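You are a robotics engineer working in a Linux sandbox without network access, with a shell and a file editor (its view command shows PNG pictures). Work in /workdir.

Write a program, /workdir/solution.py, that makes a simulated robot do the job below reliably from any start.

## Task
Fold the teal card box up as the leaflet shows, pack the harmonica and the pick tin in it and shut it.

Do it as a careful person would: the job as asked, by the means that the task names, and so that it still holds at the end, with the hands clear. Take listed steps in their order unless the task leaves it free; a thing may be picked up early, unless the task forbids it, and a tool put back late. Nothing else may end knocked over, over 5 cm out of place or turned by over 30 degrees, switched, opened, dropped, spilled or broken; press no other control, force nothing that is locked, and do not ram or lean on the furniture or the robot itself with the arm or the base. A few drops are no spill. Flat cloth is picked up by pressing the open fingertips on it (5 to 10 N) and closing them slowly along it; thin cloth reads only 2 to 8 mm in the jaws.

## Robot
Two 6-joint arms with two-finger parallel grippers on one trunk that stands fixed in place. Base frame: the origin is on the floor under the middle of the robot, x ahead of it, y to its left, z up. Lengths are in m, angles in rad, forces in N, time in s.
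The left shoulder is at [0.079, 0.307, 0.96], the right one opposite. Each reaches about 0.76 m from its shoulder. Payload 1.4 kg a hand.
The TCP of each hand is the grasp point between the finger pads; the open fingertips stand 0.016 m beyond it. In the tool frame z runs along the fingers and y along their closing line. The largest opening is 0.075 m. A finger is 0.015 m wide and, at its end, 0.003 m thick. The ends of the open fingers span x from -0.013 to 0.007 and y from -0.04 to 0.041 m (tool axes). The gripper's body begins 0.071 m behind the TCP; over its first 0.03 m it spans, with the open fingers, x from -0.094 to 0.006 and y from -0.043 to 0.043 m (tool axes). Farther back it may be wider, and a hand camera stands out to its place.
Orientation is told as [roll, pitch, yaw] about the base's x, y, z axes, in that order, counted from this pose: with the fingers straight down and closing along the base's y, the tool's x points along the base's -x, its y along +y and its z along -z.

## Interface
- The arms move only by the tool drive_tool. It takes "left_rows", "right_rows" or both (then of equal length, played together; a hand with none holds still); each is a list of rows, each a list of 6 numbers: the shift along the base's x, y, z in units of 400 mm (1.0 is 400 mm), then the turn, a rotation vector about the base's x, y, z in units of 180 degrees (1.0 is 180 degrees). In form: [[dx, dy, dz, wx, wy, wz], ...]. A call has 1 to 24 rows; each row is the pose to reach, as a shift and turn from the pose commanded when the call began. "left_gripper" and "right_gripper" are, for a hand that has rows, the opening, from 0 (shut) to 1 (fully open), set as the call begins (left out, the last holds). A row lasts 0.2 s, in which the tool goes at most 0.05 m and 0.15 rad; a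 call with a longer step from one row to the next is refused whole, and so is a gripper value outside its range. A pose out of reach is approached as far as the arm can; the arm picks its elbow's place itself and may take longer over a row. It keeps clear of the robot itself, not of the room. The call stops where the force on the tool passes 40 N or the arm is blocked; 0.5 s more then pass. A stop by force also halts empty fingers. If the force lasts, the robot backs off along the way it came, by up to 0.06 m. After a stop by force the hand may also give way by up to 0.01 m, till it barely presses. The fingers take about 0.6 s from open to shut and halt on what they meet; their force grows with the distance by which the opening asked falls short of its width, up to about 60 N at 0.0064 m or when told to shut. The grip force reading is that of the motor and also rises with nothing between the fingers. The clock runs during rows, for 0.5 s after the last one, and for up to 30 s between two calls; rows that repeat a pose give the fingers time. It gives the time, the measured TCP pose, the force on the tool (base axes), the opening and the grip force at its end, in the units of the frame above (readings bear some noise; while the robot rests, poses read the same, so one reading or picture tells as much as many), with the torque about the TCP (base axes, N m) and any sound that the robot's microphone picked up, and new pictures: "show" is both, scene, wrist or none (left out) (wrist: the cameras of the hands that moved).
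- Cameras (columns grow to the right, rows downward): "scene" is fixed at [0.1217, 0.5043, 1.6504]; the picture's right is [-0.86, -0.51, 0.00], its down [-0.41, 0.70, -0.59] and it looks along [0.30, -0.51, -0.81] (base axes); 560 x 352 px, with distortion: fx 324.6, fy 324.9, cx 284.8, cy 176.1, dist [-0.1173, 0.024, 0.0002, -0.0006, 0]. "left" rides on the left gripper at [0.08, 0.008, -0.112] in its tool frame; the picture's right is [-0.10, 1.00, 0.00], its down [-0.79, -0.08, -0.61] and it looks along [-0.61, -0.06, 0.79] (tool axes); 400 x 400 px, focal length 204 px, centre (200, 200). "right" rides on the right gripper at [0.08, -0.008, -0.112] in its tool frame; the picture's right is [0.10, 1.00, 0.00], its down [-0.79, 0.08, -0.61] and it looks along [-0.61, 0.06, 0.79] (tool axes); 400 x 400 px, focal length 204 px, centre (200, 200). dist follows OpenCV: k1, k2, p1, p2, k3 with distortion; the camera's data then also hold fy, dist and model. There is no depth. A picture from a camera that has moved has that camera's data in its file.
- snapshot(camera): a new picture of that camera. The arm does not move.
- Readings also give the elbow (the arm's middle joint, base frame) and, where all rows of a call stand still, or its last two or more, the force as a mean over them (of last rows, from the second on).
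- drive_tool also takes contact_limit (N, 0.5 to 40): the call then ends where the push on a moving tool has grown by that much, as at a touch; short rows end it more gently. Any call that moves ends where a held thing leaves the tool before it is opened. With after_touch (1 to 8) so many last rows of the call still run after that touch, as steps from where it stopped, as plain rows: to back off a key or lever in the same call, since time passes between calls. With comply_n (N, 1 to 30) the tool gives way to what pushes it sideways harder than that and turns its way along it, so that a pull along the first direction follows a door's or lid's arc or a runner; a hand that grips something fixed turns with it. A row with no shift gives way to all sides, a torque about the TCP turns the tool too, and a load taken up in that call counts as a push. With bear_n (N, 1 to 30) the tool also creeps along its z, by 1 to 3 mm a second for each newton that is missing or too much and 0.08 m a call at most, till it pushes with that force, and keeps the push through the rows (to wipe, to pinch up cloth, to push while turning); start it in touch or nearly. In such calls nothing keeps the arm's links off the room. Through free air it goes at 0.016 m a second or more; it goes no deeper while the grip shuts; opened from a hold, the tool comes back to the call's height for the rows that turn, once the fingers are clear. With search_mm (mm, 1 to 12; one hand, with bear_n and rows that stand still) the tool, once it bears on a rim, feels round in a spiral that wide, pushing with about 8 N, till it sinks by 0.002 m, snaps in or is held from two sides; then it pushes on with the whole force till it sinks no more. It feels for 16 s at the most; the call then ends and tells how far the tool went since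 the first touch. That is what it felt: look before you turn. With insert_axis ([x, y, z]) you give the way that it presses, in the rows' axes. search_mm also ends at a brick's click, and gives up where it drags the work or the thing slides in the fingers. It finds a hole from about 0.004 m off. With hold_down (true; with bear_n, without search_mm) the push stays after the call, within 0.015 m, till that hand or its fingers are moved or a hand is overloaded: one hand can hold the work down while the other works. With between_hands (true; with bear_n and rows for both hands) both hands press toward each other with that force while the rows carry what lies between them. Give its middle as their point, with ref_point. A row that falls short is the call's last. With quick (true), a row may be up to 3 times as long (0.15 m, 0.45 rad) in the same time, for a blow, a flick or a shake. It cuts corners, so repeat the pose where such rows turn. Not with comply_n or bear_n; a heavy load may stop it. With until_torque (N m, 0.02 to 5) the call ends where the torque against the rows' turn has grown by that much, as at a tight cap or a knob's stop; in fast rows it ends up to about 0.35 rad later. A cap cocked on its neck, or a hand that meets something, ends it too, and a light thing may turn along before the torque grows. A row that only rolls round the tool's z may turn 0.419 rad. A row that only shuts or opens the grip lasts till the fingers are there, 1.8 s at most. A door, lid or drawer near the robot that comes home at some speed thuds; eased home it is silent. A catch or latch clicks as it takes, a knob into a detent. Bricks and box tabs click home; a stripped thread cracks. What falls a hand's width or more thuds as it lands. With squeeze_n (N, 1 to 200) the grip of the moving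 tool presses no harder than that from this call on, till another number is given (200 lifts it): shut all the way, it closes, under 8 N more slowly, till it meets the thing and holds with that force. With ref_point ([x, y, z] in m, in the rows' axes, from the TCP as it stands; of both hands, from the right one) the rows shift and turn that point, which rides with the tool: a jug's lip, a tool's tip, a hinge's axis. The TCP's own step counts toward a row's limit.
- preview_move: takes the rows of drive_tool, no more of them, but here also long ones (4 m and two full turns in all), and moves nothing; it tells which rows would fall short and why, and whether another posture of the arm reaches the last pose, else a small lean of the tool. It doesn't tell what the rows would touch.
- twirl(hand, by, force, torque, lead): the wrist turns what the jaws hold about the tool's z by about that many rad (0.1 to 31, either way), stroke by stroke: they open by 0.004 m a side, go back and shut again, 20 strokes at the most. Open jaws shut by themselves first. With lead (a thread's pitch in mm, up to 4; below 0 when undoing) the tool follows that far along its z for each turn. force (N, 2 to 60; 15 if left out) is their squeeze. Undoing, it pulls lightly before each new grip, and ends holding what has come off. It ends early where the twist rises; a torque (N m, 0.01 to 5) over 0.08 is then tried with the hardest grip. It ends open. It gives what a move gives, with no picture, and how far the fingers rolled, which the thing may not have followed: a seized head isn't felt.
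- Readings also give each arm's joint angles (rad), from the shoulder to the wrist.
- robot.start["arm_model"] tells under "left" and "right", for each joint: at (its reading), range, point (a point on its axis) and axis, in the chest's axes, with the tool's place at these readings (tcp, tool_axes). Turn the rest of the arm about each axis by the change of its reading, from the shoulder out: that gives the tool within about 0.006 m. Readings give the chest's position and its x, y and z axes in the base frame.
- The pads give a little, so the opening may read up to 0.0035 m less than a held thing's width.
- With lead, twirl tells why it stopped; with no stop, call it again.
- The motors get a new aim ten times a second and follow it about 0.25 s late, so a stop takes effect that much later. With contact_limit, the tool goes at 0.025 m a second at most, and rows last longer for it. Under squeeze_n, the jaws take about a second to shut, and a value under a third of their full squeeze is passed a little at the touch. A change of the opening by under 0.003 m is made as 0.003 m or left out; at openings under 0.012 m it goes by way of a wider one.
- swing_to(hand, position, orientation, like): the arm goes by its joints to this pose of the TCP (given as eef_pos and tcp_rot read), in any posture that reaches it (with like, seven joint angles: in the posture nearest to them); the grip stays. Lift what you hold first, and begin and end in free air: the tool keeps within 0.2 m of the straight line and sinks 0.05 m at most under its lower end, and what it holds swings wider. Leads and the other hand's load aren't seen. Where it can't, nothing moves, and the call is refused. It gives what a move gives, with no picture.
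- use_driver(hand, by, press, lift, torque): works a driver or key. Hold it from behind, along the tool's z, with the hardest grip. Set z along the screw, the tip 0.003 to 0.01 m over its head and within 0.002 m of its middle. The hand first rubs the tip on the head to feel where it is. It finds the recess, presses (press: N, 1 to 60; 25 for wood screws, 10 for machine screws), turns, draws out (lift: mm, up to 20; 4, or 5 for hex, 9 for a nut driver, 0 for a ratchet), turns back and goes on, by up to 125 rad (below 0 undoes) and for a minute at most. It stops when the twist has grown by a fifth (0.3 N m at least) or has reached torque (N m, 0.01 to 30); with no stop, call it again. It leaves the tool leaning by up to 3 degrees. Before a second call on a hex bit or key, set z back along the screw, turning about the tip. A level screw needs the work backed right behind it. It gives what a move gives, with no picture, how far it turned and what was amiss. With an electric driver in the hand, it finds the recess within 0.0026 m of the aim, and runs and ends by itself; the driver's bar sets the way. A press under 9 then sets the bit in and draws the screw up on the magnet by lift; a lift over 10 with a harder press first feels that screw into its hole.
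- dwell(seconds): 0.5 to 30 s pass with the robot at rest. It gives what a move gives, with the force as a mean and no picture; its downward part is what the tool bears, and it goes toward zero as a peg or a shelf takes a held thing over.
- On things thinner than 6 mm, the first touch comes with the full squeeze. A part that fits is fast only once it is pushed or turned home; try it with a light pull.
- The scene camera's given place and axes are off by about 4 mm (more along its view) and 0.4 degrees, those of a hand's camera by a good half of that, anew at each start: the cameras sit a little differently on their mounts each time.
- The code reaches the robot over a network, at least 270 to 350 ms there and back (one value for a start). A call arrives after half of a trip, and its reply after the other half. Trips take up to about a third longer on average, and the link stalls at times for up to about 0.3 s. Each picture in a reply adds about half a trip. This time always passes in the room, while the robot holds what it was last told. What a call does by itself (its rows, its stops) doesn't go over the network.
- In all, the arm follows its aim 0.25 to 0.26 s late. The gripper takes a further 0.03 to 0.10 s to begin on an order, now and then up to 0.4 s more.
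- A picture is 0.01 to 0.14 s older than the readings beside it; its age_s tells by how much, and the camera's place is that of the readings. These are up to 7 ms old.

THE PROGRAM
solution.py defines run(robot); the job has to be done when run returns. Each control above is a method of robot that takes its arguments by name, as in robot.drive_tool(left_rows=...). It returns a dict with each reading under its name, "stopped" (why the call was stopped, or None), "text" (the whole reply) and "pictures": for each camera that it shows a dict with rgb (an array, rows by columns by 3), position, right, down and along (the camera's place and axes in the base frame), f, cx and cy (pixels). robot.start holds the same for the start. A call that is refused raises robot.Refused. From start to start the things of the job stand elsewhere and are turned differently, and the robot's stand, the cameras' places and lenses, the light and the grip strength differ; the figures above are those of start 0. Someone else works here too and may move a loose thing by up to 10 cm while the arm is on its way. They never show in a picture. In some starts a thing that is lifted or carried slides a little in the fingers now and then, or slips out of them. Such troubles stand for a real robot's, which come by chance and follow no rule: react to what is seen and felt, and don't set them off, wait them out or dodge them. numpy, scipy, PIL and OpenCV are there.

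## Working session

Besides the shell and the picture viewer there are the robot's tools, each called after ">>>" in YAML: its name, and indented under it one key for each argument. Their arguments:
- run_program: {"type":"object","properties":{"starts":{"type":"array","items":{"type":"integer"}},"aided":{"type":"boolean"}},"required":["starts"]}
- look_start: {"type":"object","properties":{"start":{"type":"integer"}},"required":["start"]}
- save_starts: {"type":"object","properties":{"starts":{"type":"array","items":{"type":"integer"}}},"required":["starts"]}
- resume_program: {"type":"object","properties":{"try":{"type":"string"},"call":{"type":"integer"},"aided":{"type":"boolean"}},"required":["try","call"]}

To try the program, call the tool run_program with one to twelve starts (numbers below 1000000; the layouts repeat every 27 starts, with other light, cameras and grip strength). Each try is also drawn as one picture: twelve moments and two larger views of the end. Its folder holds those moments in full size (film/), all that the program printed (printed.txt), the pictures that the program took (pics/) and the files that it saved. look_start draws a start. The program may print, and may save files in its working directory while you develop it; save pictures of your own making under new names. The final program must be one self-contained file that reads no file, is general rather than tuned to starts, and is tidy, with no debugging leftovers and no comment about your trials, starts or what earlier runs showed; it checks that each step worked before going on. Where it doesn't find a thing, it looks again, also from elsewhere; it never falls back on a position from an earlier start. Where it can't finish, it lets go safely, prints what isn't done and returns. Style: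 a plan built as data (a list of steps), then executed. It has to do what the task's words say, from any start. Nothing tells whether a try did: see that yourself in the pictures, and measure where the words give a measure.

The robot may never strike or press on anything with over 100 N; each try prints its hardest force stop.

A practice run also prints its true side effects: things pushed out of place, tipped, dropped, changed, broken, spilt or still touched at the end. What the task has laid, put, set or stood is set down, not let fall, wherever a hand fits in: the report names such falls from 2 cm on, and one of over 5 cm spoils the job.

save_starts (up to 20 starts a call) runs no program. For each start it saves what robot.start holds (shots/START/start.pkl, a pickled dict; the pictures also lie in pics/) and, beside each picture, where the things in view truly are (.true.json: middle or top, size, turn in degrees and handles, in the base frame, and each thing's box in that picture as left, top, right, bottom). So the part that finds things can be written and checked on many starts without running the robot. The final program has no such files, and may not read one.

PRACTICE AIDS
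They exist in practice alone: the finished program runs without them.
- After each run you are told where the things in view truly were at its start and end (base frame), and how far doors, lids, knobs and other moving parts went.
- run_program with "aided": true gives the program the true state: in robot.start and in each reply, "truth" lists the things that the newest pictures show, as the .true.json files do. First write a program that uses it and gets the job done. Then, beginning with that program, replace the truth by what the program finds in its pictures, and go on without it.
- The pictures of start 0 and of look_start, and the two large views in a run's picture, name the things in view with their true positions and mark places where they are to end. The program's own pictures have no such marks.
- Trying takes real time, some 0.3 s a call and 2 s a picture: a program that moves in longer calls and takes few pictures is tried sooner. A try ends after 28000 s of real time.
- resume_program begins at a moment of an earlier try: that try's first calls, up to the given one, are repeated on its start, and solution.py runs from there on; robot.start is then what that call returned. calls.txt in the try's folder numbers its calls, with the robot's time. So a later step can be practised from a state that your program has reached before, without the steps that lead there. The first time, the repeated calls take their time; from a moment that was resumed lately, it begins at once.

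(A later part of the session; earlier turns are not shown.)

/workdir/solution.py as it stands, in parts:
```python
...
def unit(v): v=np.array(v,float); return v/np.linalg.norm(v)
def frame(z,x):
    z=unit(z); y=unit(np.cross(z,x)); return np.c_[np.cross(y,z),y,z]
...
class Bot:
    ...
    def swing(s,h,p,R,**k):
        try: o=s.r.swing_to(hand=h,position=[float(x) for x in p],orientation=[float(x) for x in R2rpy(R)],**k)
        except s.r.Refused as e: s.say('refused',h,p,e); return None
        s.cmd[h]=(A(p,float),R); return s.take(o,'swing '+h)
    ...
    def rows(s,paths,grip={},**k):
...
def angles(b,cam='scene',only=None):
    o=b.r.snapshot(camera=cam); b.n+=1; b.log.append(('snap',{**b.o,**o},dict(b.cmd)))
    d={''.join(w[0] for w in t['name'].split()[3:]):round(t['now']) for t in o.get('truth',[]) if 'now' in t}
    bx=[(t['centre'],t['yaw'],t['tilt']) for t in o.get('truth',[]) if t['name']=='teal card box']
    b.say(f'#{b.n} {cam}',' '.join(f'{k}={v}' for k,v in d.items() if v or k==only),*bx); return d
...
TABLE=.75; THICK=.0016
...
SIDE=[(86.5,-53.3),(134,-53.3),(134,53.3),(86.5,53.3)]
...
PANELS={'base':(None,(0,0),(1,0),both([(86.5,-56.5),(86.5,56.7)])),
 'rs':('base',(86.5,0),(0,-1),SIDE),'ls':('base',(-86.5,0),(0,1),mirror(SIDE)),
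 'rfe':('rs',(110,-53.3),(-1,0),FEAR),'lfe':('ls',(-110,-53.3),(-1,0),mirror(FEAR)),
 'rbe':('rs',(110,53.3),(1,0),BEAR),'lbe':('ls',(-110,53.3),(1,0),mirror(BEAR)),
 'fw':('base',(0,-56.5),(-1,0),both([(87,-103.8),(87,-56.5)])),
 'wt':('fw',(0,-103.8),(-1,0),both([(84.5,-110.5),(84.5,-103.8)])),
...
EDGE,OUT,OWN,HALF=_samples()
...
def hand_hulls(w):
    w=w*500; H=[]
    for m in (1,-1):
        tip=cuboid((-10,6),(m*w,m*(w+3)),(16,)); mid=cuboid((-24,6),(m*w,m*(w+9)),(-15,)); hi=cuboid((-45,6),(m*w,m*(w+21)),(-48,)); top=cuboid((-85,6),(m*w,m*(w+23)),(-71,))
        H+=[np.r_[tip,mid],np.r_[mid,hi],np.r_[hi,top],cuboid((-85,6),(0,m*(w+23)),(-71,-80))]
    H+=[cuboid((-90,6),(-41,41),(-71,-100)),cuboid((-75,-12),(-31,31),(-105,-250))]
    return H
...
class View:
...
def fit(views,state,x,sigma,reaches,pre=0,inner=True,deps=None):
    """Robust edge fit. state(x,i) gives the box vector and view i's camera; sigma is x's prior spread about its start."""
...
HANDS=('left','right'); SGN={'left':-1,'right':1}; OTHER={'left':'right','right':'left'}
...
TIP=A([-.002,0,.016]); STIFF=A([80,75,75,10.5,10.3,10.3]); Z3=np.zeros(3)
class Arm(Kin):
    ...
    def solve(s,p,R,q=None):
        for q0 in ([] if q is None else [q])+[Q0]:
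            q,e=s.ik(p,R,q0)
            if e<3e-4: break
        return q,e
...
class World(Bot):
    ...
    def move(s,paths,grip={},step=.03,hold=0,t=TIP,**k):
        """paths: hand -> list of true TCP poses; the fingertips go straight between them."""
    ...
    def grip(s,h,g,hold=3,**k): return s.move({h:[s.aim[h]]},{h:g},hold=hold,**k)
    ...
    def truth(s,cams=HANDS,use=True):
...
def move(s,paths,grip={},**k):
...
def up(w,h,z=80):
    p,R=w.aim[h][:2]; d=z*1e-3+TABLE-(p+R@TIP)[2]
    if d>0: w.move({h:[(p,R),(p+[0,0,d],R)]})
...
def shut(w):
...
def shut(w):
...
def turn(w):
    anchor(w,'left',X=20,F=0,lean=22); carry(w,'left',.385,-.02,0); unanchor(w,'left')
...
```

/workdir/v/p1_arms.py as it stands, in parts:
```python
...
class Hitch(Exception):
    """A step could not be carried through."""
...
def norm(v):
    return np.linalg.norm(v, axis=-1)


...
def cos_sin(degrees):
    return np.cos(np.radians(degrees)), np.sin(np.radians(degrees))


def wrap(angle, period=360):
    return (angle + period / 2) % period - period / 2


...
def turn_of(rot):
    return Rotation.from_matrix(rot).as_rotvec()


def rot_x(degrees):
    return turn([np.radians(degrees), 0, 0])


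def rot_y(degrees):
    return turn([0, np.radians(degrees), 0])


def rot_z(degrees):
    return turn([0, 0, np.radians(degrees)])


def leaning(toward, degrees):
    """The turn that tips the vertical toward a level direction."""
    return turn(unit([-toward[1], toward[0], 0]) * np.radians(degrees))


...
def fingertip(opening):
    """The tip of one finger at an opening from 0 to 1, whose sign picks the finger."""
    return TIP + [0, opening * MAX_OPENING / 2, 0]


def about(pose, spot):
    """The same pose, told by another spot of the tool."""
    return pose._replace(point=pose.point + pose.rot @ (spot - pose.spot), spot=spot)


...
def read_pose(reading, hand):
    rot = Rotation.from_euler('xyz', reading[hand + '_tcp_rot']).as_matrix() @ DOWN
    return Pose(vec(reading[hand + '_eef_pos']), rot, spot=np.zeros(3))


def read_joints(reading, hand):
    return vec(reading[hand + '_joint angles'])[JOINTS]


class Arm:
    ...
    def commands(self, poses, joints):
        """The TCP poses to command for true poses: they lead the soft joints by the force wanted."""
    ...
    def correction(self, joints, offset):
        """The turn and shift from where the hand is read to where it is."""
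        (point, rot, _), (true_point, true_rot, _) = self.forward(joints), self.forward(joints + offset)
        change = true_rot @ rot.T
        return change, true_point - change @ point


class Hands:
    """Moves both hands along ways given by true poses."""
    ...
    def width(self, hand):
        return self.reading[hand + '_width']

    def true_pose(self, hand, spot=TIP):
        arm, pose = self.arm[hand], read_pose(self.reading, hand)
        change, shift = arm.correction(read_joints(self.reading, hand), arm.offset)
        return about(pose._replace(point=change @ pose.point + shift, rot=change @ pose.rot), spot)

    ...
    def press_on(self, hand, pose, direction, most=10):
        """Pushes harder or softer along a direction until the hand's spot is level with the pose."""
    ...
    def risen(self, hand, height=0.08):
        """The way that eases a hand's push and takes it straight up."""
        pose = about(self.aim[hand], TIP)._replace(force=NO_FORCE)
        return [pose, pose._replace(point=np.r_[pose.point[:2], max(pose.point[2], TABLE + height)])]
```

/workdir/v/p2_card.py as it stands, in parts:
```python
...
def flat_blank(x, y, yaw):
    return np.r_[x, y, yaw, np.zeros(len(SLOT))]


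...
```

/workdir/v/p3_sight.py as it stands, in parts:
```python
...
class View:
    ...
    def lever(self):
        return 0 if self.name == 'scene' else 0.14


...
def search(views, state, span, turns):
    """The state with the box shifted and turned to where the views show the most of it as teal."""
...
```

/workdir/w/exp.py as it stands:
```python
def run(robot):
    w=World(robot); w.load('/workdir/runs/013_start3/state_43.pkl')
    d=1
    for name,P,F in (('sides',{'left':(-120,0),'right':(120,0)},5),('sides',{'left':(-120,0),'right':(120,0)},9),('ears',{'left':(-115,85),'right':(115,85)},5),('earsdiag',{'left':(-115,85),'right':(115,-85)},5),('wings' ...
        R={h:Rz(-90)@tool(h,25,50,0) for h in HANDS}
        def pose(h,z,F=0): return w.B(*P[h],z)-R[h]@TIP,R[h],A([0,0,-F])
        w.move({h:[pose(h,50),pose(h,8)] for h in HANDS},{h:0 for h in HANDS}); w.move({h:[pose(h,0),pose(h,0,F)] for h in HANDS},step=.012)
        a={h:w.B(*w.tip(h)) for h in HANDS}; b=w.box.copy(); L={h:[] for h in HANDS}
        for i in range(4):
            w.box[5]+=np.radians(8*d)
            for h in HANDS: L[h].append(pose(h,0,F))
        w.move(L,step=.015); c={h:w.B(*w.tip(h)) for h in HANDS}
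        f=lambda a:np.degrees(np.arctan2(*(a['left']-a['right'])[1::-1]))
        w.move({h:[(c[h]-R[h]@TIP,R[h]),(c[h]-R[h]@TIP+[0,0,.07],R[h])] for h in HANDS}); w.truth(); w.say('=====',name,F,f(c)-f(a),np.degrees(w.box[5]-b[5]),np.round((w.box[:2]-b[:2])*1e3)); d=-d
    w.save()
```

```bash
cd /workdir/v && cat > p4_job.py <<'E'


# ---------------------------------------------------------------- what the robot knows

def level_tool(heading):
    """Fingers straight down, the hand's camera standing out toward a heading."""
    c, s = cos_sin(heading)
    return vec([[c, s, 0], [s, -c, 0], [0, 0, -1]])


def tool(hand, lean=0, to=0, roll=0):
    """A hand's orientation in the box frame.

    Its camera stands toward the bearing `roll` and its wrist leans toward the bearing `to`.
    Bearing 0 is the box's front, and 90 the hand's own side.
    """
    return leaning(rot_z(to * SIDE[hand]) @ [0, -1, 0], lean) @ level_tool(roll * SIDE[hand] - 90)


def on_table(xy, height=0):
    return vec([xy[0], xy[1], TABLE + height])


FACING = rot_z(-90)  # the box frame's axes when the box's front faces the robot
SURVEY = {hand: Pose(on_table((0.41, -0.2 * SIDE[hand]), 0.22), FACING @ tool(hand, 5, 0, 10)) for hand in HANDS}
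ASIDE = {hand: Pose(on_table((0.32, -0.34 * SIDE[hand]), 0.18), DOWN) for hand in HANDS}
# lean, to, roll, and the fingertips' place: ahead of the box, to the hand's side of it, above it
CALIBRATION = [(15, 40, 0, -40, 20, 95), (25, 70, 60, 0, 50, 75), (25, 60, 110, 0, 50, 65),
               (30, 90, 30, -40, 60, 105), (8, 40, 60, -40, 70, 65), (20, 20, -50, -50, 10, 75)]


class Job(Hands):
    """The hands, together with what the cameras have shown of the box and the things."""

    def __init__(self, robot):
        super().__init__(robot)
        self.box = None
        self.things = {}
        self.scene_change = np.zeros(6)

    def angle(self, panel):
        return np.degrees(self.box[SLOT[panel]])

    def expect(self, angles):
        for panel, angle in angles.items():
            self.box[SLOT[panel]] = np.radians(angle)

    def axes(self):
        return turn([0, 0, self.box[2]])

    def at(self, x, y, z, rot, force=NO_FORCE, spot=TIP):
        """The pose that is given in the box frame."""
        axes = self.axes()
        return Pose(on_table(self.box) + axes @ [x, y, z] / 1000, axes @ rot, axes @ force, spot)

    def in_box(self, point):
        return (point - on_table(self.box)) @ self.axes() * 1000

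    def tip(self, hand, spot=TIP):
        return self.in_box(self.true_pose(hand, spot).point)

    def go(self, hand, *way, grip=None, **options):
        self.move({hand: way}, None if grip is None else {hand: grip}, **options)

    def corrected(self, view, offset, mount):
        """A hand camera's true pose, by its arm's joint offsets and its place on the mount."""
        change, shift = self.arm[view.name].correction(read_joints(view.reading, view.name), offset)
        place = view.given.place + read_pose(view.reading, view.name).rot @ mount
        return Camera(change @ place + shift, change @ view.given.axes)

    def correct(self, view):
        if view.name == 'scene':
            view.camera = Camera(view.given.place + self.scene_change[:3], turn(self.scene_change[3:]) @ view.given.axes)
        else:
            view.camera = self.corrected(view, self.arm[view.name].offset, self.arm[view.name].mount)
        return view

    def view(self, camera):
        return self.correct(View(camera, self.call('snapshot', camera=camera)['pictures'][camera], self.reading))

    def survey(self):
        """Pictures of the whole table, from both hands and from the fixed camera."""
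        for hand in HANDS:
            self.swing(hand, SURVEY[hand])
        self.grip(dict.fromkeys(HANDS, 0), hold=1)
        return [self.view(camera) for camera in (*HANDS, 'scene')]

    def calibration_views(self):
        views, centre = [], np.clip(self.box[:2], (0.41, -0.05), (0.45, 0.05))
        for hand in HANDS:
            self.swing(OTHER[hand], ASIDE[OTHER[hand]])
            for lean, to, roll, ahead, aside, above in CALIBRATION:
                point = on_table(centre + vec([ahead, -aside * SIDE[hand]]) / 1000, above / 1000)
                if self.swing(hand, Pose(point, FACING @ tool(hand, lean, to, roll))):
                    views.append(self.view(hand))
        self.swing('right', ASIDE['right'])
        return views + [self.view('scene')]

    def calibrate(self, views):
        """Finds the arms' joint offsets and the flat blank's place together; tells the views that fit."""
        for rough in (True, False):
            sightings = []
            for view in map(self.correct, views):
                state = search([view], self.box, 0.04, range(-9, 10, 3)) if rough else self.box
                result = fit([view], state, np.full(len(state), 1e-6), (0.012, 0.06), (12, 8, 5, 3, 2)[not rough:])
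                if result.found.sum() > max(60, 0.7 * result.seen.sum()):
                    slack = np.repeat((1e-4, 1e-4) if view.name == 'scene' else (0.0016, 0.005), 3)
                    covariance = np.linalg.inv(result.information[-6:, -6:] * 4) + np.diag(slack ** 2)
                    sightings.append((view, state, result.cameras[0], np.linalg.cholesky(np.linalg.inv(covariance)).T))
            start = self.box[:3].copy()
            spread = np.r_[0.05, 0.05, 0.1, ([0.025] * 6 + [0.0025] * 3) * 2, [0.003] * 3, [0.005] * 3]

            def adopt(unknowns):
                self.box[:3] = start + unknowns[:3]
                for hand, part in zip(HANDS, unknowns[3:21].reshape(2, 9)):
                    self.arm[hand].offset, self.arm[hand].mount = part[:6], part[6:]
                self.scene_change = unknowns[21:]

            def misfit(unknowns):
                adopt(unknowns)
                errors = [unknowns / spread]
                for view, state, seen, weight in sightings:
                    change, camera = turn([0, 0, self.box[2] - state[2]]), self.correct(view).camera
                    place, axes = change @ (seen.place - on_table(state)) + on_table(self.box), change @ seen.axes
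                    shift = camera.place - place + (camera.axes[:, 2] - axes[:, 2]) * view.lever()
                    errors.append(weight @ np.r_[shift, turn_of(camera.axes @ axes.T)])
                return np.concatenate(errors)

            adopt(least_squares(misfit, np.zeros(len(spread)), x_scale=0.01, loss='soft_l1', f_scale=2).x)
        self.aim = {hand: self.true_pose(hand) for hand in HANDS}
        return [view.name for view, *_ in sightings]

    def stand_back(self, height=130):
        """Takes both hands to where their cameras see the box from either side."""
        poses = {hand: Pose(on_table(self.box[:2] + (0.01, -0.14 * SIDE[hand]), height / 1000),
                            FACING @ tool(hand, 12, 80, 60)) for hand in HANDS}
        self.move({hand: [poses[hand]] for hand in HANDS}, dict.fromkeys(HANDS, 0), step=0.045)
        for hand in sorted(self.adrift):
            self.swing(hand, poses[hand])

    def look(self, loose=(), height=130):
        self.stand_back(height)
        self.track([self.view(hand) for hand in HANDS], loose)

    def track(self, views, loose):
        pass

    def let_go(self):
        """Eases off, opens the fingers and takes both hands up."""
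        for attempt in (partial(self.move, {hand: self.risen(hand)[:1] for hand in HANDS}),
                        partial(self.grip, {hand: min(1, self.width(hand) / MAX_OPENING + 0.35) for hand in HANDS}),
                        partial(self.move, {hand: self.risen(hand, 0.13) for hand in HANDS})):
            try:
                attempt()
            except (Hitch, self.robot.Refused):
                self.adrift.update(HANDS)
E
cat > p5_steps.py <<'E'


# ---------------------------------------------------------------- laying the blank in place

WORK_PLACE = vec([0.412, 0, -np.pi / 2])  # while the walls are folded
LID_PLACE = vec([0.365, 0, -np.pi / 2])  # while the lid's edges are folded and the box is packed
SHUT_PLACE = vec([0.385, -0.02, 0])  # while the lid is shut
PRESS_SPOTS = [vec([side * x, y, 0]) / 1000 for side in (-1, 1)
               for x, y in ((111, -82), (110, 80), (99, 164), (55, -135), (45, 226))]


def find_blank(job):
    views = job.survey()
    job.box = search(views, flat_blank(0.45, 0, 0), 0.25, range(0, 360, 4))
    names = job.calibrate(views + job.calibration_views())
    if min(map(names.count, HANDS)) < 4:
        job.box = None


def on_blank(place, point):
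    return on_table(place) + turn([0, 0, place[2]]) @ point


def next_place(place, share=1):
    """Where one stroke, or a share of it, takes the blank on its way to the work place."""
    middle = on_blank(place, BLANK_MIDDLE)
    middle = middle + (on_blank(WORK_PLACE, BLANK_MIDDLE) - middle) * share
    yaw = place[2] + np.clip(wrap(WORK_PLACE[2] - place[2], 2 * np.pi), -0.75, 0.75) * share
    return np.r_[(middle - turn([0, 0, yaw]) @ BLANK_MIDDLE)[:2], yaw]


def to_shoulder(hand, point):
    return vec([0.06, -0.3 * SIDE[hand]]) - point[:2]


def heading_of(direction):
    return np.degrees(np.arctan2(direction[1], direction[0]))


def reaching(hand, point, force=NO_FORCE):
    """A fingertip pose that comes easily to an arm."""
    toward = to_shoulder(hand, point)
    lean = np.interp(norm(toward), (0.35, 0.58), (15, 33))
    return Pose(point, leaning(toward, lean) @ level_tool(heading_of(toward)), force)


def plan_stroke(place):
    """The two fingertips' tracks for the longest stroke that both arms can make."""
    for share in (1.2, 1, 0.8, 0.6, 0.4, 0.25):
        places = [next_place(place, share * k / 4) for k in range(5)]
        tracks = [vec([on_blank(p, spot) for p in places]) for spot in PRESS_SPOTS]
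        usable = {hand: [track for track in tracks if track[:, 0].min() > 0.305 and norm(track[-1] - track[0]) < 0.15
                         and max(norm(to_shoulder(hand, point)) for point in track) < 0.575] for hand in HANDS}
        pairs = [(left, right) for left in usable['left'] for right in usable['right']
                 if (left - right)[:, 1].min() > 0.11 and norm(left - right).min() > 0.17]
        if pairs:
            return dict(zip(HANDS, max(pairs, key=lambda pair: (pair[0] - pair[1])[:, 1].min())))
    raise Hitch('the blank is out of reach')


def slide_blank(job):
    """Slides the blank toward the work place under two fingertips pressed on its small panels."""
    tracks, press = plan_stroke(job.box[:3]), vec([0, 0, -5])
    for hand, track in tracks.items():
        tracks[hand] = track - unit(track[1] - track[0]) * min(0.008, 0.1 * norm(track[-1] - track[0]))
    job.move({hand: [reaching(hand, track[0] + [0, 0, z]) for z in (0.06, 0.01)] for hand, track in tracks.items()},
             dict.fromkeys(HANDS, 0), step=0.045)
    job.move({hand: [reaching(hand, track[0]), reaching(hand, track[0], press)]
              + [reaching(hand, b, press + 2.5 * unit(b - a)) for a, b in zip(track, track[1:])]
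              for hand, track in tracks.items()}, step=0.015)
    job.aim = {hand: job.aim[hand]._replace(point=job.true_pose(hand).point) for hand in HANDS}
    before, after = [vec(points) for points in ([tracks[hand][0] for hand in HANDS], [job.aim[hand].point for hand in HANDS])]
    job.move({hand: job.risen(hand, 0.05) for hand in HANDS})
    change = 0.8 * wrap(heading_of(after[0] - after[1]) - heading_of(before[0] - before[1]))
    centre = before.mean(0) + 0.8 * (after - before).mean(0) + rot_z(change) @ (on_table(job.box) - before.mean(0))
    job.box[:3] = centre[0], centre[1], job.box[2] + np.radians(change)
    job.look()


def lies_at(job, place, shift=0.014, degrees=5):
    return norm(job.box[:2] - place[:2]) < shift and abs(wrap(np.degrees(job.box[2] - place[2]))) < degrees


# ---------------------------------------------------------------- the walls

def pressing(job, x, y, force, rot):
    """The way down onto the flat card, to hold it there."""
    return [job.at(x, y, z, rot) for z in (75, 14, 0)] + [job.at(x, y, 0, rot, (0, 0, -force))]


def fold_side(job, hand):
    """Pries a side's edge off the table, gets under it and folds it well over, as card springs back."""
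    side, other, panel = SIDE[hand], OTHER[hand], hand + ' side'
    finger, start = fingertip(-side * 0.5), job.angle(hand + ' side')

    def at(x, z, lean, outward=0, upward=0):
        return job.at(side * x, 0, z, tool(hand, lean, 90), (side * outward, 0, upward), finger)

    def arc(angle, radius, lean, along=0, inward=0):
        c, s = cos_sin(angle)
        return at(86.5 + radius * c, radius * s, lean, -inward * c - along * s, along * c - inward * s)

    job.move({other: pressing(job, -side * 20, 0, 17, tool(other, 25, 80)), hand: [at(150, 70, 12), at(148, 25, 12)]},
             {other: 0, hand: 0.5})
    if start < 9:
        job.go(hand, at(147, 8, 8), at(146, 0, 8), at(146, 0, 8, 0, -7), step=0.02)
        job.go(hand, at(132, 0, 8, -13, -7), step=0.012)
        job.go(hand, arc(5, 45, 8, 3, 13), arc(15, 45, 8, 4.5, 13), arc(28, 45, 8, 5.5, 13), step=0.025)
        for lift in (7, 8.5, 10):
            if job.tip(hand, finger)[2] < 22:
                job.go(hand, arc(28, 45, 8, lift, 13))
        job.go(hand, arc(25, 47, 8), at(150, 30, 15))
    job.go(hand, at(149, 10, 25), at(148, 0, 25), at(146, 0, 25, 0, -3), at(130, 0, 25, -4, -2), step=0.015)
    job.go(hand, arc(15, 44, 25, 2.5, 4), arc(30, 44, 35, 2.5, 2), arc(50, 43, 40, 2.5), step=0.02)
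    end = 145 if start < 60 else min(160, 152 + (82 - start) / 3)
    job.go(hand, *[arc(angle, radius, 40, 2.5) for angle, radius in ((70, 41), (90, 39), (110, 38), (130, 38), (end, 38))])
    job.press_on(hand, arc(end, 38, 40), unit(arc(end, 38, 40, 1).force))
    job.grip({hand: 0.5}, hold=8)
    job.go(hand, arc(125, 40, 40), arc(95, 40, 40), arc(70, 43, 40), at(130, 45, 35), at(135, 85, 25))
    job.go(other, *job.risen(other))
    job.expect({panel: 83})
    job.look([panel])


def fold_ear(job, hand, ear):
    """Takes an ear between the fingers and swings it well past square."""
    side, end = SIDE[hand], -1 if 'front' in ear else 1
    hinge, start = 86.5 + 22 / np.tan(np.radians(job.angle(hand + ' side'))), job.angle(ear)

    def at(angle, z=22, hand_angle=None):
        c, s = cos_sin(angle)
        hand_angle = angle if hand_angle is None else hand_angle
        lean = np.interp(hand_angle, (20, 60), (0, 20)) if end < 0 else np.interp(hand_angle, (100, 150), (24, 0))
        rot = rot_z(side * end * hand_angle) @ rot_x(end * lean) @ tool(hand, roll=90 - 90 * end)
        return job.at(side * (hinge - 36 * s), end * (53.3 + 36 * c), z, rot)

    first = max(start, 22) if end < 0 else start
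    job.go(hand, at(start, 80, first), at(start, 22, first), grip=0.6)
    job.go(hand, at(first), grip=0.07, hold=2)
    job.go(hand, *[at(angle) for angle in np.linspace(first, 150, 7)[1:]])
    job.grip({hand: 0}, hold=10)
    job.go(hand, *[at(angle) for angle in np.linspace(150, 92, 4)[1:]], grip=0.15)
    job.go(hand, at(92, 80), grip=0.4)
    job.expect({ear: 85})


def open_ears(job, hand):
    return [ear for ear in (hand + ' front ear', hand + ' back ear') if job.angle(ear) < 76]


def fold_ears(job, hand):
    other, ears = OTHER[hand], open_ears(job, hand)
    job.go(other, *pressing(job, SIDE[other] * 50, 0, 14, tool(other, 18, 90)), grip=0)
    for ear in ears:
        fold_ear(job, hand, ear)
    job.go(other, *job.risen(other))
    job.look(ears)


def tilt_box(job, wall, grasp, angles, slide, place):
    """Holds the box by both sides and tilts it over a wall, so that the table folds that wall up."""
    y, depth, lean = grasp

    def on_side(hand, radius):
        angle = job.angle(hand + ' side')
        c, s = cos_sin(angle)
        rot = rot_y(SIDE[hand] * (90 - angle)) @ rot_x(lean) @ tool(hand)
        return job.at(SIDE[hand] * (86.5 + radius * c), y, radius * s, rot)

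    job.move({hand: [on_side(hand, 90), on_side(hand, depth)] for hand in HANDS}, dict.fromkeys(HANDS, 0.4))
    job.grip(dict.fromkeys(HANDS, 0), hold=4)
    held, axes = dict(job.aim), job.axes()
    crease = on_blank(job.box, vec([*PANELS[wall].crease, 0]) / 1000)

    def tilted(hand, angle):
        change = turn(axes[:, 0] * np.radians(angle) * -PANELS[wall].axis[0])
        shift = axes @ [0, -slide * min(1, 1.5 * angle / angles[-1]), 5] / 1000
        return Pose(crease + shift + change @ (held[hand].point - crease), change @ held[hand].rot)

    job.move({hand: [tilted(hand, angle) for angle in angles] for hand in HANDS}, hold=8, carrying=True)
    back = {hand: [tilted(hand, angle) for angle in angles[-3:0:-1]] for hand in HANDS}
    job.box[:3] = place
    job.move({hand: back[hand] + [on_side(hand, depth + 4), on_side(hand, depth)] for hand in HANDS}, carrying=True)
    job.grip(dict.fromkeys(HANDS, 0.4))
    job.move({hand: [on_side(hand, 90)] for hand in HANDS})


def start_front_wall(job):
    tilt_box(job, 'front wall', (-8, 14, -8), (5, 15, 25, 35, 45, 52), 0, WORK_PLACE)
    job.expect({'front wall': 24})
    job.look(['front wall'])


def roll_front_wall(job):
    """Raises the front wall, rolls its top and the inner wall over the ears, and clicks the tabs home."""
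    x, rot = 16, tool('right', 42, 88, 90)

    def arc(angle, radius, force=0, spot=TIP):
        c, s = cos_sin(angle)
        return job.at(x, -56.5 - radius * c, radius * s, rot, (0, force * s, force * c), spot)

    def inside(y, z, tilt, lean, opening, force=0):
        return job.at(x, y, z, rot_x(tilt) @ tool('right', lean, 90, 90), (0, 0, -force), fingertip(-opening))

    job.move({'left': pressing(job, -26, 20, 18, tool('left', 24, 100, 58)),
              'right': [job.at(90, -150, 115, rot), job.at(x, -168, 75, rot), job.at(x, -166, 16, rot)]},
             dict.fromkeys(HANDS, 0))
    job.go('right', arc(14, 98, 2), arc(30, 92, 3), arc(50, 86, 2), arc(70, 88, 1), arc(80, 90, 1), step=0.025)
    job.go('right', arc(78, 92, spot=fingertip(-0.72)), grip=0.72)
    job.go('right', inside(-85, 78, 24, 30, 0.72))
    job.go('right', *[inside(y, z, 24, 30, 0.72) for y, z in ((-60, 80), (-42, 82), (-28, 81), (-20, 73), (-15, 62))],
           inside(-15, 52, 18, 30, 0.72, 2), inside(-16, 45, 0, 28, 0.72, 7), step=0.01, hold=2)
    job.go('left', *job.risen('left', 0.07), job.at(-130, -30, 110, tool('left', 35, 90)))
    for opening, y, z, force in ((0.6, -18, 30, 8), (0.5, -22, 22, 8), (0.42, -27, 17, 7), (0.28, -37, 12, 5),
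                                 (0.18, -44, 12, 3)):
        job.go('right', inside(y, z, 0, 24, opening, force), grip=opening, hold=2)
    y, rot, clicks = job.tip('right')[1], tool('left', 35, 90), job.clicks
    job.go('left', job.at(-75, y, 70, rot), job.at(-62, y, 50, rot), job.at(-62, y, 48, rot, (0, 0, -10)), hold=2)
    job.go('left', job.at(-62, y, 48, rot, (0, 0, -20)), hold=2)
    job.grip({'right': 0.8})
    job.move({hand: job.risen(hand, 0.09) for hand in HANDS})
    job.expect(dict.fromkeys(FRONT + SIDES, 90))
    job.look(FRONT)


def start_back_wall(job):
    tilt_box(job, 'back wall', (25, 20, 53), (7, 16, 26, 36, 46, 56, 66), 45, LID_PLACE)
    job.expect({'back wall': 26})
    job.look(['back wall'])


FRONT = ['front wall', 'wall top', 'inner wall']
SIDES = ['left side', 'right side']


# ---------------------------------------------------------------- the lid

def behind(slope, radius, above=0):
    """Y and Z of a point on, or above, the back wall and lid as they lie open at a slope."""
    c, s = cos_sin(slope)
    return 56.7 + radius * c - above * s, radius * s + above * c


def fold_wing(job, hand):
    """One hand presses the lid on the table while the other sweeps its wing flat."""
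    side, other, slope = SIDE[hand], OTHER[hand], job.angle('back wall')
    wing, y = hand + ' lid wing', 168

    def on_lid(angle, above=0, force=0):
        lid_y, lid_z = behind(angle, 85)
        return job.at(side * 5, lid_y, lid_z + 1 + above, tool(other, 27, 55), (0, 0, -force))

    def at(x, y, z, lean, force=NO_FORCE):
        return job.at(side * x, y, z, tool(hand, lean, 78), force)

    def arc(angle, radius, lean, force=0):
        c, s = cos_sin(angle)
        return at(82 + radius * c, y, radius * s + 2, lean, (-side * force * s, 0, force * c))

    job.go(hand, at(170, y, 100, 45), at(150, y, 45, 45), at(108, y, 5, 45), grip=0, step=0.04)
    job.go(other, on_lid(slope, 80), on_lid(slope, 5), on_lid(slope / 2, 0, 2), on_lid(0, 0, 5), on_lid(0, 0, 17), grip=0)
    job.go(hand, *[arc(angle, 30, lean, force) for angle, lean, force in (
        (30, 45, 4), (60, 42, 4), (90, 38, 4), (115, 35, 4), (135, 35, 5), (155, 35, 7), (176, 35, 12))],
        step=0.02, hold=2)
    job.go(hand, *[arc(angle, 33, 35) for angle in (165, 140, 110, 80)], at(110, y, 60, 35), at(135, y - 20, 120, 35))
    job.go(other, on_lid(0), on_lid(slope / 2), on_lid(slope, 5), on_lid(slope, 90))
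    job.expect({wing: 95})
    job.look([wing, 'back wall'])


def take_front_wall(job, hand, x, lean):
    rot = tool(hand, lean, 90, 90)
    job.go(hand, job.at(SIDE[hand] * x, -53.2, 95, rot), job.at(SIDE[hand] * x, -53.2, 26, rot), grip=0.45)
    job.grip({hand: 0}, hold=4)


def leave_front_wall(job, hand):
    job.go(hand, job.aim[hand]._replace(force=NO_FORCE))
    job.grip({hand: 0.45})
    job.go(hand, *job.risen(hand, 0.095))


def fold_flap(job):
    """Raises the lid by its flap, and turns the flap down between the fingers."""
    slope, rot = job.angle('back wall'), tool('left', 35, 90, 90)

    def hook(angle, force, below=22, beyond=0, opening=0.8):
        (y, z), (c, s) = behind(angle, 188), cos_sin(angle)
        return job.at(-30, y + beyond, z - below, rot_x(np.interp(angle, (45, 80), (10, 0))) @ rot,
                      (0, -force * s, force * c), fingertip(opening))

    def bent(angle, fold, depth=16):
        c, s = cos_sin(fold)
        return job.at(-30, *behind(angle, 150 + depth * c, depth * s), rot_x(angle - 90 + fold) @ rot)

    job.go('left', job.at(-150, 60, 170, tool('left', 35, 85, 45)), step=0.045)
    take_front_wall(job, 'right', 50, 44)
    job.go('right', job.aim['right']._replace(force=vec([0, 0, -3])))
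    job.go('left', hook(slope, 0, -45, 16), hook(slope, 0, 22, 16), grip=0.8)
    job.go('left', *[hook(angle, 1) for angle in np.linspace(slope + 5, 86, 4)], step=0.02)
    for opening in (0.55, 0.3, 0):
        job.go('left', hook(86, 1, opening=opening), grip=opening)
    job.go('left', *[bent(np.interp(fold, (0, 80), (86, 55)), fold) for fold in np.linspace(0, 115, 6)], hold=6)
    job.go('left', bent(48, 90), bent(48, 60))
    job.grip({'left': 0.3})
    job.go('left', bent(48, 60, 70), job.at(-120, 70, 190, tool('left', 25, 85, 70)))
    leave_front_wall(job, 'right')
    job.expect({'lid flap': 59, 'back wall': 40})
    job.look(['lid flap', 'back wall'])


def move_box(job, place):
    """Takes the box by its front wall and sets it down at a place."""
    job.go('right', job.aim['right']._replace(point=on_table(place[:2] + (0, -0.27), 0.15)), step=0.045)
    take_front_wall(job, 'left', 20, 22)
    start, held = job.box[:3].copy(), job.aim['left']
    way = []
    for share, lift in ((0, 0.003), (0.33, 0.003), (0.67, 0.003), (1, 0.003), (1, 0)):
        change = turn([0, 0, wrap(place[2] - start[2], 2 * np.pi) * share])
        centre = on_table(start + (place - start) * share, lift)
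        way.append(Pose(centre + change @ (held.point - on_table(start)), change @ held.rot))
    job.go('left', *way, step=0.02, carrying=True)
    job.box[:3] = place
    leave_front_wall(job, 'left')
    job.go('left', *job.risen('left', 0.15))
    job.look(height=175)


def shut_lid(job):
    """The left hand brings the lid over and down while the right one tucks its flap in."""
    x, slope, finger = 50, job.angle('back wall'), fingertip(-1.08)

    def left_rot(lean):
        return rot_x(-lean) @ tool('left', 5, 90, 90)

    def under(angle, force, gap=0):
        c, s = cos_sin(angle)
        return job.at(x, *behind(angle, 118, -gap), left_rot(np.interp(angle, (40, 60), (44, 50))),
                      (0, -force * s, force * c), finger)

    def over(gape, forward, down):
        c, s = cos_sin(gape)
        rot = left_rot(np.interp(gape, (0, 20, 45, 60), (12, 28, 47, 50)))
        return job.at(x, 56.7 - 72 * c + s, 47.3 + 72 * s + c, rot, (0, -forward, -down), finger)

    def on_flap(gape, fold, force=0, gap=2):
        (c, s), (flap_c, flap_s) = cos_sin(gape), cos_sin(fold - gape)
        return job.at(x, 56.7 - 103.2 * c - 25 * flap_c - gap * flap_s, 47.3 + 103.2 * s - 25 * flap_s + gap * flap_c,
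                      right_rot, (0, force * flap_s, -force * flap_c))

    right_rot = rot_x(49) @ tool('right', roll=-90)
    job.move({'left': [job.at(x, 180, 180, left_rot(40), spot=finger)], 'right': [job.at(86.5, -40, 120, right_rot)]},
             {'left': 1, 'right': 0})
    job.go('right', job.at(86.5, -14, 60, right_rot), job.at(86.5, -14, 48, right_rot),
           job.at(86.5, -14, 48, right_rot, (1, 0, -14)))
    job.go('left', job.at(x, 195, 100, left_rot(44), spot=finger), under(slope, 0, 14))
    job.go('left', *[under(angle, 1.5) for angle in np.linspace(slope + 5, 90, 4)], step=0.02)
    job.go('left', over(75, 4.2, 1.1), over(60, 3.7, 2.2), over(50, 3.3, 2.8), over(42, 1.9, 4.2), step=0.012, hold=2)
    job.go('right', job.at(86.5, -14, 48, right_rot), job.at(88, -26, 58, right_rot), job.at(100, -85, 85, right_rot),
           job.at(x, -85, 120, right_rot), on_flap(43, 59, gap=14))
    for gape, fold, push, forward, down in ((40, 72, 3, 1, 3.5), (35, 88, 4.5, 0.5, 3.5), (29, 102, 5, 0, 4),
                                            (22, 105, 5, 0, 5), (16, 103, 4.5, 0, 6)):
        job.move({'left': [over(gape, push * cos_sin(fold - gape)[1] + forward, down)],
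                  'right': [on_flap(gape, fold, push)]}, step=0.015)
    job.move({'left': [over(10, 0, 5)], 'right': [job.at(x, -75, 66, right_rot)]}, step=0.015)
    job.press_on('left', over(0, 0, 0), vec([0, 0, -1]), most=12)
    job.go('left', over(0, 0, 0), job.at(x, -10, 60, left_rot(12), spot=finger), step=0.01)
    job.move({hand: job.risen(hand, 0.12) for hand in HANDS})
    job.expect({'back wall': 90, 'lid': 90, 'lid flap': 88, 'left lid wing': 91, 'right lid wing': 91})
    job.look(['lid', 'back wall', 'lid flap'])


# ---------------------------------------------------------------- the harmonica and the pick tin

# size in m; in_box: X and Y of its place in the box, and the heading of the hand that lays it there
Kind = namedtuple('Kind', 'hand length width height in_box')
KINDS = {'harmonica': Kind('left', 0.1, 0.027, 0.02, (-23, 13, -155)),
         'pick tin': Kind('right', 0.05, 0.05, 0.019, (45, -6, -40))}
Thing = namedtuple('Thing', 'xy heading')


def footprint(name, thing):
    """Points along a thing's middle line; it covers half its width around them."""
    kind = KINDS[name]
    return thing.xy + np.outer(np.linspace(-0.5, 0.5, 5) * (kind.length - kind.width), cos_sin(thing.heading))


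def clearance(job, name, thing):
    """How far a thing lies from the blank's whole course and from where the hands will work."""
    places = [job.box[:3]]
    for _ in range(5):
        places += [next_place(places[-1], share) for share in (0.25, 0.5, 0.75, 1)]
    points = footprint(name, thing)
    course = np.concatenate([(EDGE[::4] @ turn([0, 0, place[2]]).T)[:, :2] + place[:2] for place in places])
    return min(norm(course - points[:, None]).min(), abs(points[:, 1]).min() - 0.19) - KINDS[name].width / 2


def grasp_for(job, name, thing):
    """The most upright hand pose that takes a thing across its width: rot, heading and lean."""
    kind, options = KINDS[name], []
    toward = to_shoulder(kind.hand, thing.xy)
    headings = thing.heading + vec([0, 180]) if kind.length > kind.width else heading_of(toward) + vec([0, 45, -45])
    for heading in headings:
        for lean in range(0, 50, 5):
            rot = leaning(toward, lean) @ level_tool(heading)
            joints, miss = job.arm[kind.hand].solve(Pose(on_table(thing.xy, 0.004), rot))
            options.append((miss * 2e4 + lean + 100 * abs(rot[2, 1]) + 3 * abs(joints[5]), rot, heading, lean))
            if miss < 1e-4:
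                break
    return min(options, key=lambda option: option[0])[1:]


def take(job, name):
    """Grasps a thing, looking at it once more from close by; tells the hand's heading."""
    kind = KINDS[name]
    hand, opening = kind.hand, min(1, (kind.width + 0.028) / MAX_OPENING)
    for _ in range(4):
        thing = job.things[name]
        rot, heading, _ = grasp_for(job, name, thing)
        job.go(hand, Pose(on_table(thing.xy, 0.13), rot), Pose(on_table(thing.xy, 0.075), rot), grip=opening, step=0.045)
        job.find(name, near=thing)
        if norm(job.things[name].xy - thing.xy) < 0.02 and abs(wrap(job.things[name].heading - thing.heading, 180)) < 15:
            break
    thing = job.things[name]
    rot, heading, _ = grasp_for(job, name, thing)
    height = 0.003 + abs(rot[2, 1]) * opening * MAX_OPENING / 2
    job.go(hand, *[Pose(on_table(thing.xy, z), rot) for z in (0.045, 0.025, 0.012, height)], step=0.02)
    job.grip({hand: 0}, hold=4)
    if abs(job.width(hand) - kind.width + 0.001) > 0.005:
        raise Hitch('the fingers missed the ' + name)
    return heading


def carry(job, name, xy, heading, lift, floor=0):
    """Takes a thing over to a place, no higher than need be, and sets it down there."""
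    kind = KINDS[name]
    hand, taken_at = kind.hand, take(job, name)
    grasp, thing = job.true_pose(hand), job.things[name]
    along = vec([*cos_sin(taken_at), 0])
    foot = on_table(grasp.point + along * (along @ (on_table(thing.xy) - grasp.point)))
    spot = TIP + (foot - grasp.point) @ grasp.rot
    rot = rot_z(heading - taken_at) @ turn(along * np.arcsin(grasp.rot[2, 1])) @ job.aim[hand].rot
    job.go(hand, Pose(foot + [0, 0, lift], job.aim[hand].rot, spot=spot), carrying=True)
    middle = Pose((foot + on_table(xy)) / 2 + [0, 0, lift], rot_z(-wrap(heading - taken_at - 0) / 2) @ rot, spot=spot)
    job.go(hand, middle, Pose(on_table(xy, lift), rot, spot=spot), carrying=True)
    if job.width(hand) < kind.width - 0.006:
        raise Hitch(f'the {name} slipped out')
    job.go(hand, Pose(on_table(xy, floor + 0.008), rot, spot=spot), Pose(on_table(xy, floor), rot, vec([0, 0, -1.5]), spot),
           step=0.012, carrying=True)
    job.grip({hand: (kind.width + 0.008) / MAX_OPENING})
    job.go(hand, *job.risen(hand, 0.09))
    job.things[name] = Thing(vec(xy), heading)


def set_aside(job, name):
    """Lays a thing beside the work place, out of the blank's way."""
    y = -SIDE[KINDS[name].hand]
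    spots = [Thing(vec([x, y * far]), 180) for x in (0.4, 0.44) for far in (0.25, 0.28, 0.31, 0.34)]
    spot = max(spots, key=lambda s: min(clearance(job, name, s), 0.05) - 0.05 * norm(s.xy - job.things[name].xy))
    carry(job, name, spot.xy, spot.heading, 0.012)
    job.find(name, near=spot)


def pack(job, name):
    if grasp_for(job, name, job.things[name])[2] > 15:
        set_aside(job, name)
    x, y, heading = KINDS[name].in_box
    carry(job, name, on_blank(job.box, vec([x, y, 0]) / 1000)[:2], heading + np.degrees(job.box[2]), 0.06, THICKNESS)
    job.find(name, near=job.things[name])
    job.look()


def is_packed(job, name):
    x, y, _ = vec([job.in_box(on_table(point)) for point in footprint(name, job.things[name])]).T
    half = KINDS[name].width * 500
    return abs(x).max() + half < 80 and y.min() - half > -44 and y.max() + half < 56


def find_things(job):
    for name in KINDS:
        job.find(name)
E
cat > p6_plan.py <<'E'


# ---------------------------------------------------------------- the plan

Step = namedtuple('Step', 'name act is_done tries', defaults=(3,))


def folded(panels, least, most=180):
    return lambda job: all(least <= job.angle(panel) <= most for panel in panels)


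def is_clear(job, name):
    return clearance(job, name, job.things[name]) > 0.015


PLAN = [
    Step('find the blank', find_blank, lambda job: job.box is not None),
    Step('find the things to pack', find_things, lambda job: len(job.things) == len(KINDS)),
    *[Step(f'clear the {name} away', partial(set_aside, name=name), partial(is_clear, name=name)) for name in KINDS],
    Step('lay the blank in place', slide_blank, partial(lies_at, place=WORK_PLACE), 12),
    *[Step(f'fold the {hand} side up', partial(fold_side, hand=hand), folded([hand + ' side'], 78), 4)
      for hand in HANDS],
    *[Step(f'fold the {hand} ears in', partial(fold_ears, hand=hand), lambda job, hand=hand: not open_ears(job, hand))
      for hand in HANDS],
    Step('start the front wall', start_front_wall, folded(['front wall'], 15)),
    Step('roll the front wall over and lock it', roll_front_wall, folded(FRONT, 80, 100)),
    Step('fold the back wall up', start_back_wall, folded(['back wall'], 18)),
    *[Step(f'fold the {hand} wing', partial(fold_wing, hand=hand), folded([hand + ' lid wing'], 89)) for hand in HANDS],
    Step('fold the lid flap', fold_flap, folded(['lid flap'], 45)),
    *[Step(f'pack the {name}', partial(pack, name=name), partial(is_packed, name=name), 4) for name in KINDS],
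    Step('turn the box', partial(move_box, place=SHUT_PLACE), partial(lies_at, place=SHUT_PLACE)),
    Step('shut the lid', shut_lid, folded(['lid', 'back wall'], 82, 100)),
]


def carry_out(job, step):
    """Tries a step until its check holds; tells whether it does."""
    for _ in range(step.tries):
        if step.is_done(job):
            return True
        try:
            step.act(job)
        except (Hitch, job.robot.Refused) as trouble:
            print(f'{step.name}: {trouble}')
            job.let_go()
            job.look(list(SLOT))
    return step.is_done(job)


def run(robot):
    job = Job(robot)
    for index, step in enumerate(PLAN):
        if not carry_out(job, step):
            job.let_go()
            print('Not done:', '; '.join(rest.name for rest in PLAN[index:]))
            return
    print('The box is folded, packed and shut.')
E
cat > dev.py <<'E'


# ================================================================ development only
import pickle, time, os, traceback
from scipy.spatial import ConvexHull
np.set_printoptions(precision=3,suppress=True,linewidth=200)
CFG=dict(resume=None,stop=None,use_truth=False,item_truth=False,check=True,only=None,spy=False)
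_log=open('log.txt','w'); REC=[]; N=[0]; STEP=['']
def say(*a): print(*a,file=_log,flush=True)
def short(n): return ''.join(w[0] for w in n.split())
def fmt(v): return ','.join(f'{a:.0f}' for a in v)
_call=Hands.call
def call(self,control,**k):
    try: o=_call(self,control,**k)
    except self.robot.Refused as e: say('  REFUSED',control,str(e)[:300]); raise
    N[0]+=1
    if control=='snapshot': return o
    extra=[l for l in o['text'].split('\n') if not l.startswith(('left','right','chest','time:','stops so far')) or 'out of reach' in l]
    m=f"#{N[0]} {o['time']:.0f}s "
    for h in HANDS:
        if h+'_rows' in k or k.get('hand')==h:
            if self.box is None or control!='drive_tool': m+=f"{control[:5]} {h[0]} {fmt(self.true_pose(h).point*1e3)} "
            else: a=self.aim[h]; m+=f"{h[0]} {fmt(self.tip(h,a.spot))} aim {fmt(self.in_box(a.point))} f {fmt(a.force@self.axes())} w{o[h+'_width']*1e3:.1f} | "
    say(m,*extra); return o
Hands.call=call
_view=Job.view
def view(self,c):
    V=_view(self,c); V.truth={t['name']:t for t in self.reading.get('truth',[])}; V.n=N[0]
    REC.append(dict(kind='view',n=N[0],step=STEP[0],name=c,picture=V.picture,reading={k:v for k,v in V.reading.items() if k not in('pictures','truth','text','arm_model')},camera=tuple(V.camera),truth=V.truth,box=None if self.box is None else self.box.copy()))
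    return V
Job.view=view
def true_state(self,views):
    T={}; s=self.box.copy()
    for V in views: T.update(V.truth)
    b=T.get('teal card box')
    if b: s[:2]=b['centre'][:2]; s[2]+=np.radians(wrap(b['yaw']-np.degrees(s[2])))
    known=[]
    for n in SLOT:
        if 'teal card box '+n in T: s[SLOT[n]]=np.radians(T['teal card box '+n]['now']); known.append(n)
    return s,known,b
def show_state(s,known=SLOT): return f'({s[0]*1e3:.0f},{s[1]*1e3:.0f},{np.degrees(s[2]):.1f}) '+' '.join(f'{short(n)}={np.degrees(s[SLOT[n]]):.0f}' for n in known if abs(s[SLOT[n]])>.03)
_track=Job.track
def track(self,views,loose,*a,**k):
    prior=self.box.copy(); t=time.time(); r=_track(self,views,loose,*a,**k); t=time.time()-t
    REC.append(dict(kind='track',ns=[V.n for V in views],prior=prior,loose=list(loose),step=STEP[0],args=(a,k),result=self.box.copy()))
    if any(V.truth for V in views):
        s,known,b=true_state(self,views); d=self.box-s
        say('   TRUE',show_state(s,known),'' if b is None else f"tilt {b['tilt']}" if b['tilt'] else '','' if b else 'NOBOX')
        say(f'   err ({d[0]*1e3:.1f},{d[1]*1e3:.1f},{np.degrees(d[2]):.1f})',*[f'{short(n)}{np.degrees(d[SLOT[n]]):+.0f}' for n in known if abs(d[SLOT[n]])>.05],f'[{t:.1f}s]',r if r is not None else '')
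        if CFG['use_truth']: self.box=s
    else: say('   SEEN',show_state(self.box),f'[{t:.1f}s]',r if r is not None else '')
    return r
Job.track=track
_cal=Job.calibrate
def calibrate(self,views):
    t=time.time(); r=_cal(self,views); say('calibrated',len(r),'of',len(views),show_state(self.box),f'[{time.time()-t:.1f}s]')
    for h in HANDS: say('  ',h,np.round(np.degrees(self.arm[h].offset),1),np.round(self.arm[h].mount*1e3,1))
    if views[0].truth: s=true_state(self,views[-4:])[0]; say('   err',np.round((self.box-s)[:3]*[1e3,1e3,57.3],1))
    return r
Job.calibrate=calibrate
def find_truth(self,name,near=None):
    for c in (KINDS[name].hand,'scene',OTHER[KINDS[name].hand]):
        t=self.view(c).truth.get(name)
        if t: self.things[name]=Thing(vec(t['centre'][:2]),t['yaw']); say('   ITEM',name,t['centre'],t['yaw'],t['tilt'],'in box',fmt(self.in_box(vec(t['centre'])))); return
    say('   ITEM unseen',name)
    if near is None: raise Hitch('unseen')
_HC={}
def hand_geo(w):
    k=round(w*1e3)
    if k not in _HC:
        P=[]; E=[]
        for h in hand_hulls(k*1e-3)+CAMERA_HULLS:
            c=ConvexHull(h); E.append(c.equations)
            for tri in c.simplices:
                for a,b in ((0,1),(1,2),(0,2)): P.append(np.linspace(h[tri[a]],h[tri[b]],5))
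        _HC[k]=(np.unique(np.round(np.concatenate(P),4),axis=0),E)
    return _HC[k]
def hull_dist(P,pose,w):
    L=(P-pose.point)@pose.rot; return min((L@e[:,:3].T+e[:,3]).max(1).min() for e in hand_geo(w)[1])
_drive=Hands.drive
def drive(self,rows,grips):
    if CFG['check'] and self.box is not None:
        W={h:grips[h]*.075 if h in grips else self.width(h) for h in HANDS}; n=len(next(iter(rows.values()))); idx=sorted(set(list(range(0,n,3))+[n-1])); worst=(1,0); msg={}
        C={h:self.arm[h].commands([rows[h][i] for i in idx],read_joints(self.reading,h)) if h in rows else [self.command[h]]*len(idx) for h in HANDS}
        for j,i in enumerate(idx):
            a,b=C['left'][j],C['right'][j]
            if norm(a.point-b.point)<.25: worst=min(worst,(min(hull_dist(hand_geo(W['left'])[0]@a.rot.T+a.point,b,W['right']),hull_dist(hand_geo(W['right'])[0]@b.rot.T+b.point,a,W['left'])),i))
            for h in rows:
                p=about(rows[h][i],np.zeros(3)); G=hand_geo(W[h])[0]; low=(G[G[:,2]<0]@p.rot.T+p.point)[:,2].min()-TABLE
                if low<.002: msg[h+' table']=f'{low*1e3:.0f}@{i}'
                c,wr=p.point+p.rot@[.08,0,-.112],p.point+p.rot@[-.044,0,-.24]
                if c[0]<.19 or wr[0]<.19: msg[h+' body']=f'{c[0]:.2f},{wr[0]:.2f}@{i}'
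                q,e=self.arm[h].solve(rows[h][i],np.clip(read_joints(self.reading,h),self.arm[h].low,self.arm[h].high))
                if e>.002: msg[h+' reach']=f'{e*1e3:.0f}@{i}/{n} {np.round(q,2)}'
        if worst[0]<.022: msg['hands']=f'{worst[0]*1e3:.0f}@{worst[1]}/{n}'
        if msg: say('  !!',msg)
    r=_drive(self,rows,grips)
    if CFG['spy'] and any(k in STEP[0] for k in CFG['spy']):
        V=[self.view(h) for h in rows]; s,known,b=true_state(self,V); say('      spy',show_state(s,[n for n in known if abs(s[SLOT[n]]-self.box[SLOT[n]])>.04]),b and b['tilt'] or '')
    return r
Hands.drive=drive
def dump(job,index):
    d={k:v for k,v in job.__dict__.items() if k not in('robot','reading','arm','aim','command','things')}
    d['arm']={h:a.__dict__ for h,a in job.arm.items()}
    for k in('aim','command','things'): d[k]={h:tuple(p) for h,p in getattr(job,k).items()}
    pickle.dump((index,N[0],d),open(f'state_{N[0]}.pkl','wb'))
def load(robot,f):
    index,N[0],d=pickle.load(open(f,'rb')); job=Job.__new__(Job); job.__dict__.update(d); job.robot=robot; job.reading=robot.start
    job.arm={h:Arm.__new__(Arm) for h in HANDS}
    for h in HANDS: job.arm[h].__dict__.update(d['arm'][h])
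    for k,c in(('aim',Pose),('command',Pose),('things',Thing)): setattr(job,k,{h:c(*p) for h,p in d[k].items()})
    return index,job
def run(robot):
    if CFG['item_truth']: Job.find=find_truth
    t0=time.time()
    first,job=load(robot,CFG['resume']) if CFG['resume'] else (0,Job(robot))
    try:
        if CFG['only']: return CFG['only'](job)
        for index,step in list(enumerate(PLAN))[first:]:
            if CFG['stop'] and CFG['stop'] in step.name: break
            STEP[0]=step.name; act=step.act
            def act(job,act=act): dump(job,index); say(f'== [{N[0]}] {step.name} (real {time.time()-t0:.0f}s)'); act(job)
            if not carry_out(job,step._replace(act=act,tries=min(step.tries,CFG.get('tries',99)) if step.tries<9 else step.tries)): say('FAILED',step.name); print('FAILED',step.name); job.let_go(); break
        else: say('ALL DONE'); print('ALL DONE')
        dump(job,index)
    except Exception: say(traceback.format_exc()); raise
    finally: pickle.dump(REC,open('rec.pkl','wb')); say(f'real {time.time()-t0:.0f}s')
import builtins
def print(*a): say('PRINT',*a); builtins.print(*a)
E
cat > mk <<'E'
#!/bin/bash
cd /workdir; cat v/p[1-6]_*.py v/dev.py > solution.py; [ -f v/exp.py ] && cat v/exp.py >> solution.py; echo "CFG.update($1)" >> solution.py; python3 -m py_compile solution.py
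E
cat > L <<'E'
#!/bin/bash
# L run [grep-pattern] : log of a run
for d in /workdir/runs/$1*; do echo "##### $d"; grep -E "${2:-.}" $d/log.txt | cut -c1-${3:-190}; done
E
chmod +x mk L; ./mk "use_truth=True,item_truth=True,tries=2"
```

```text
(no output)
```

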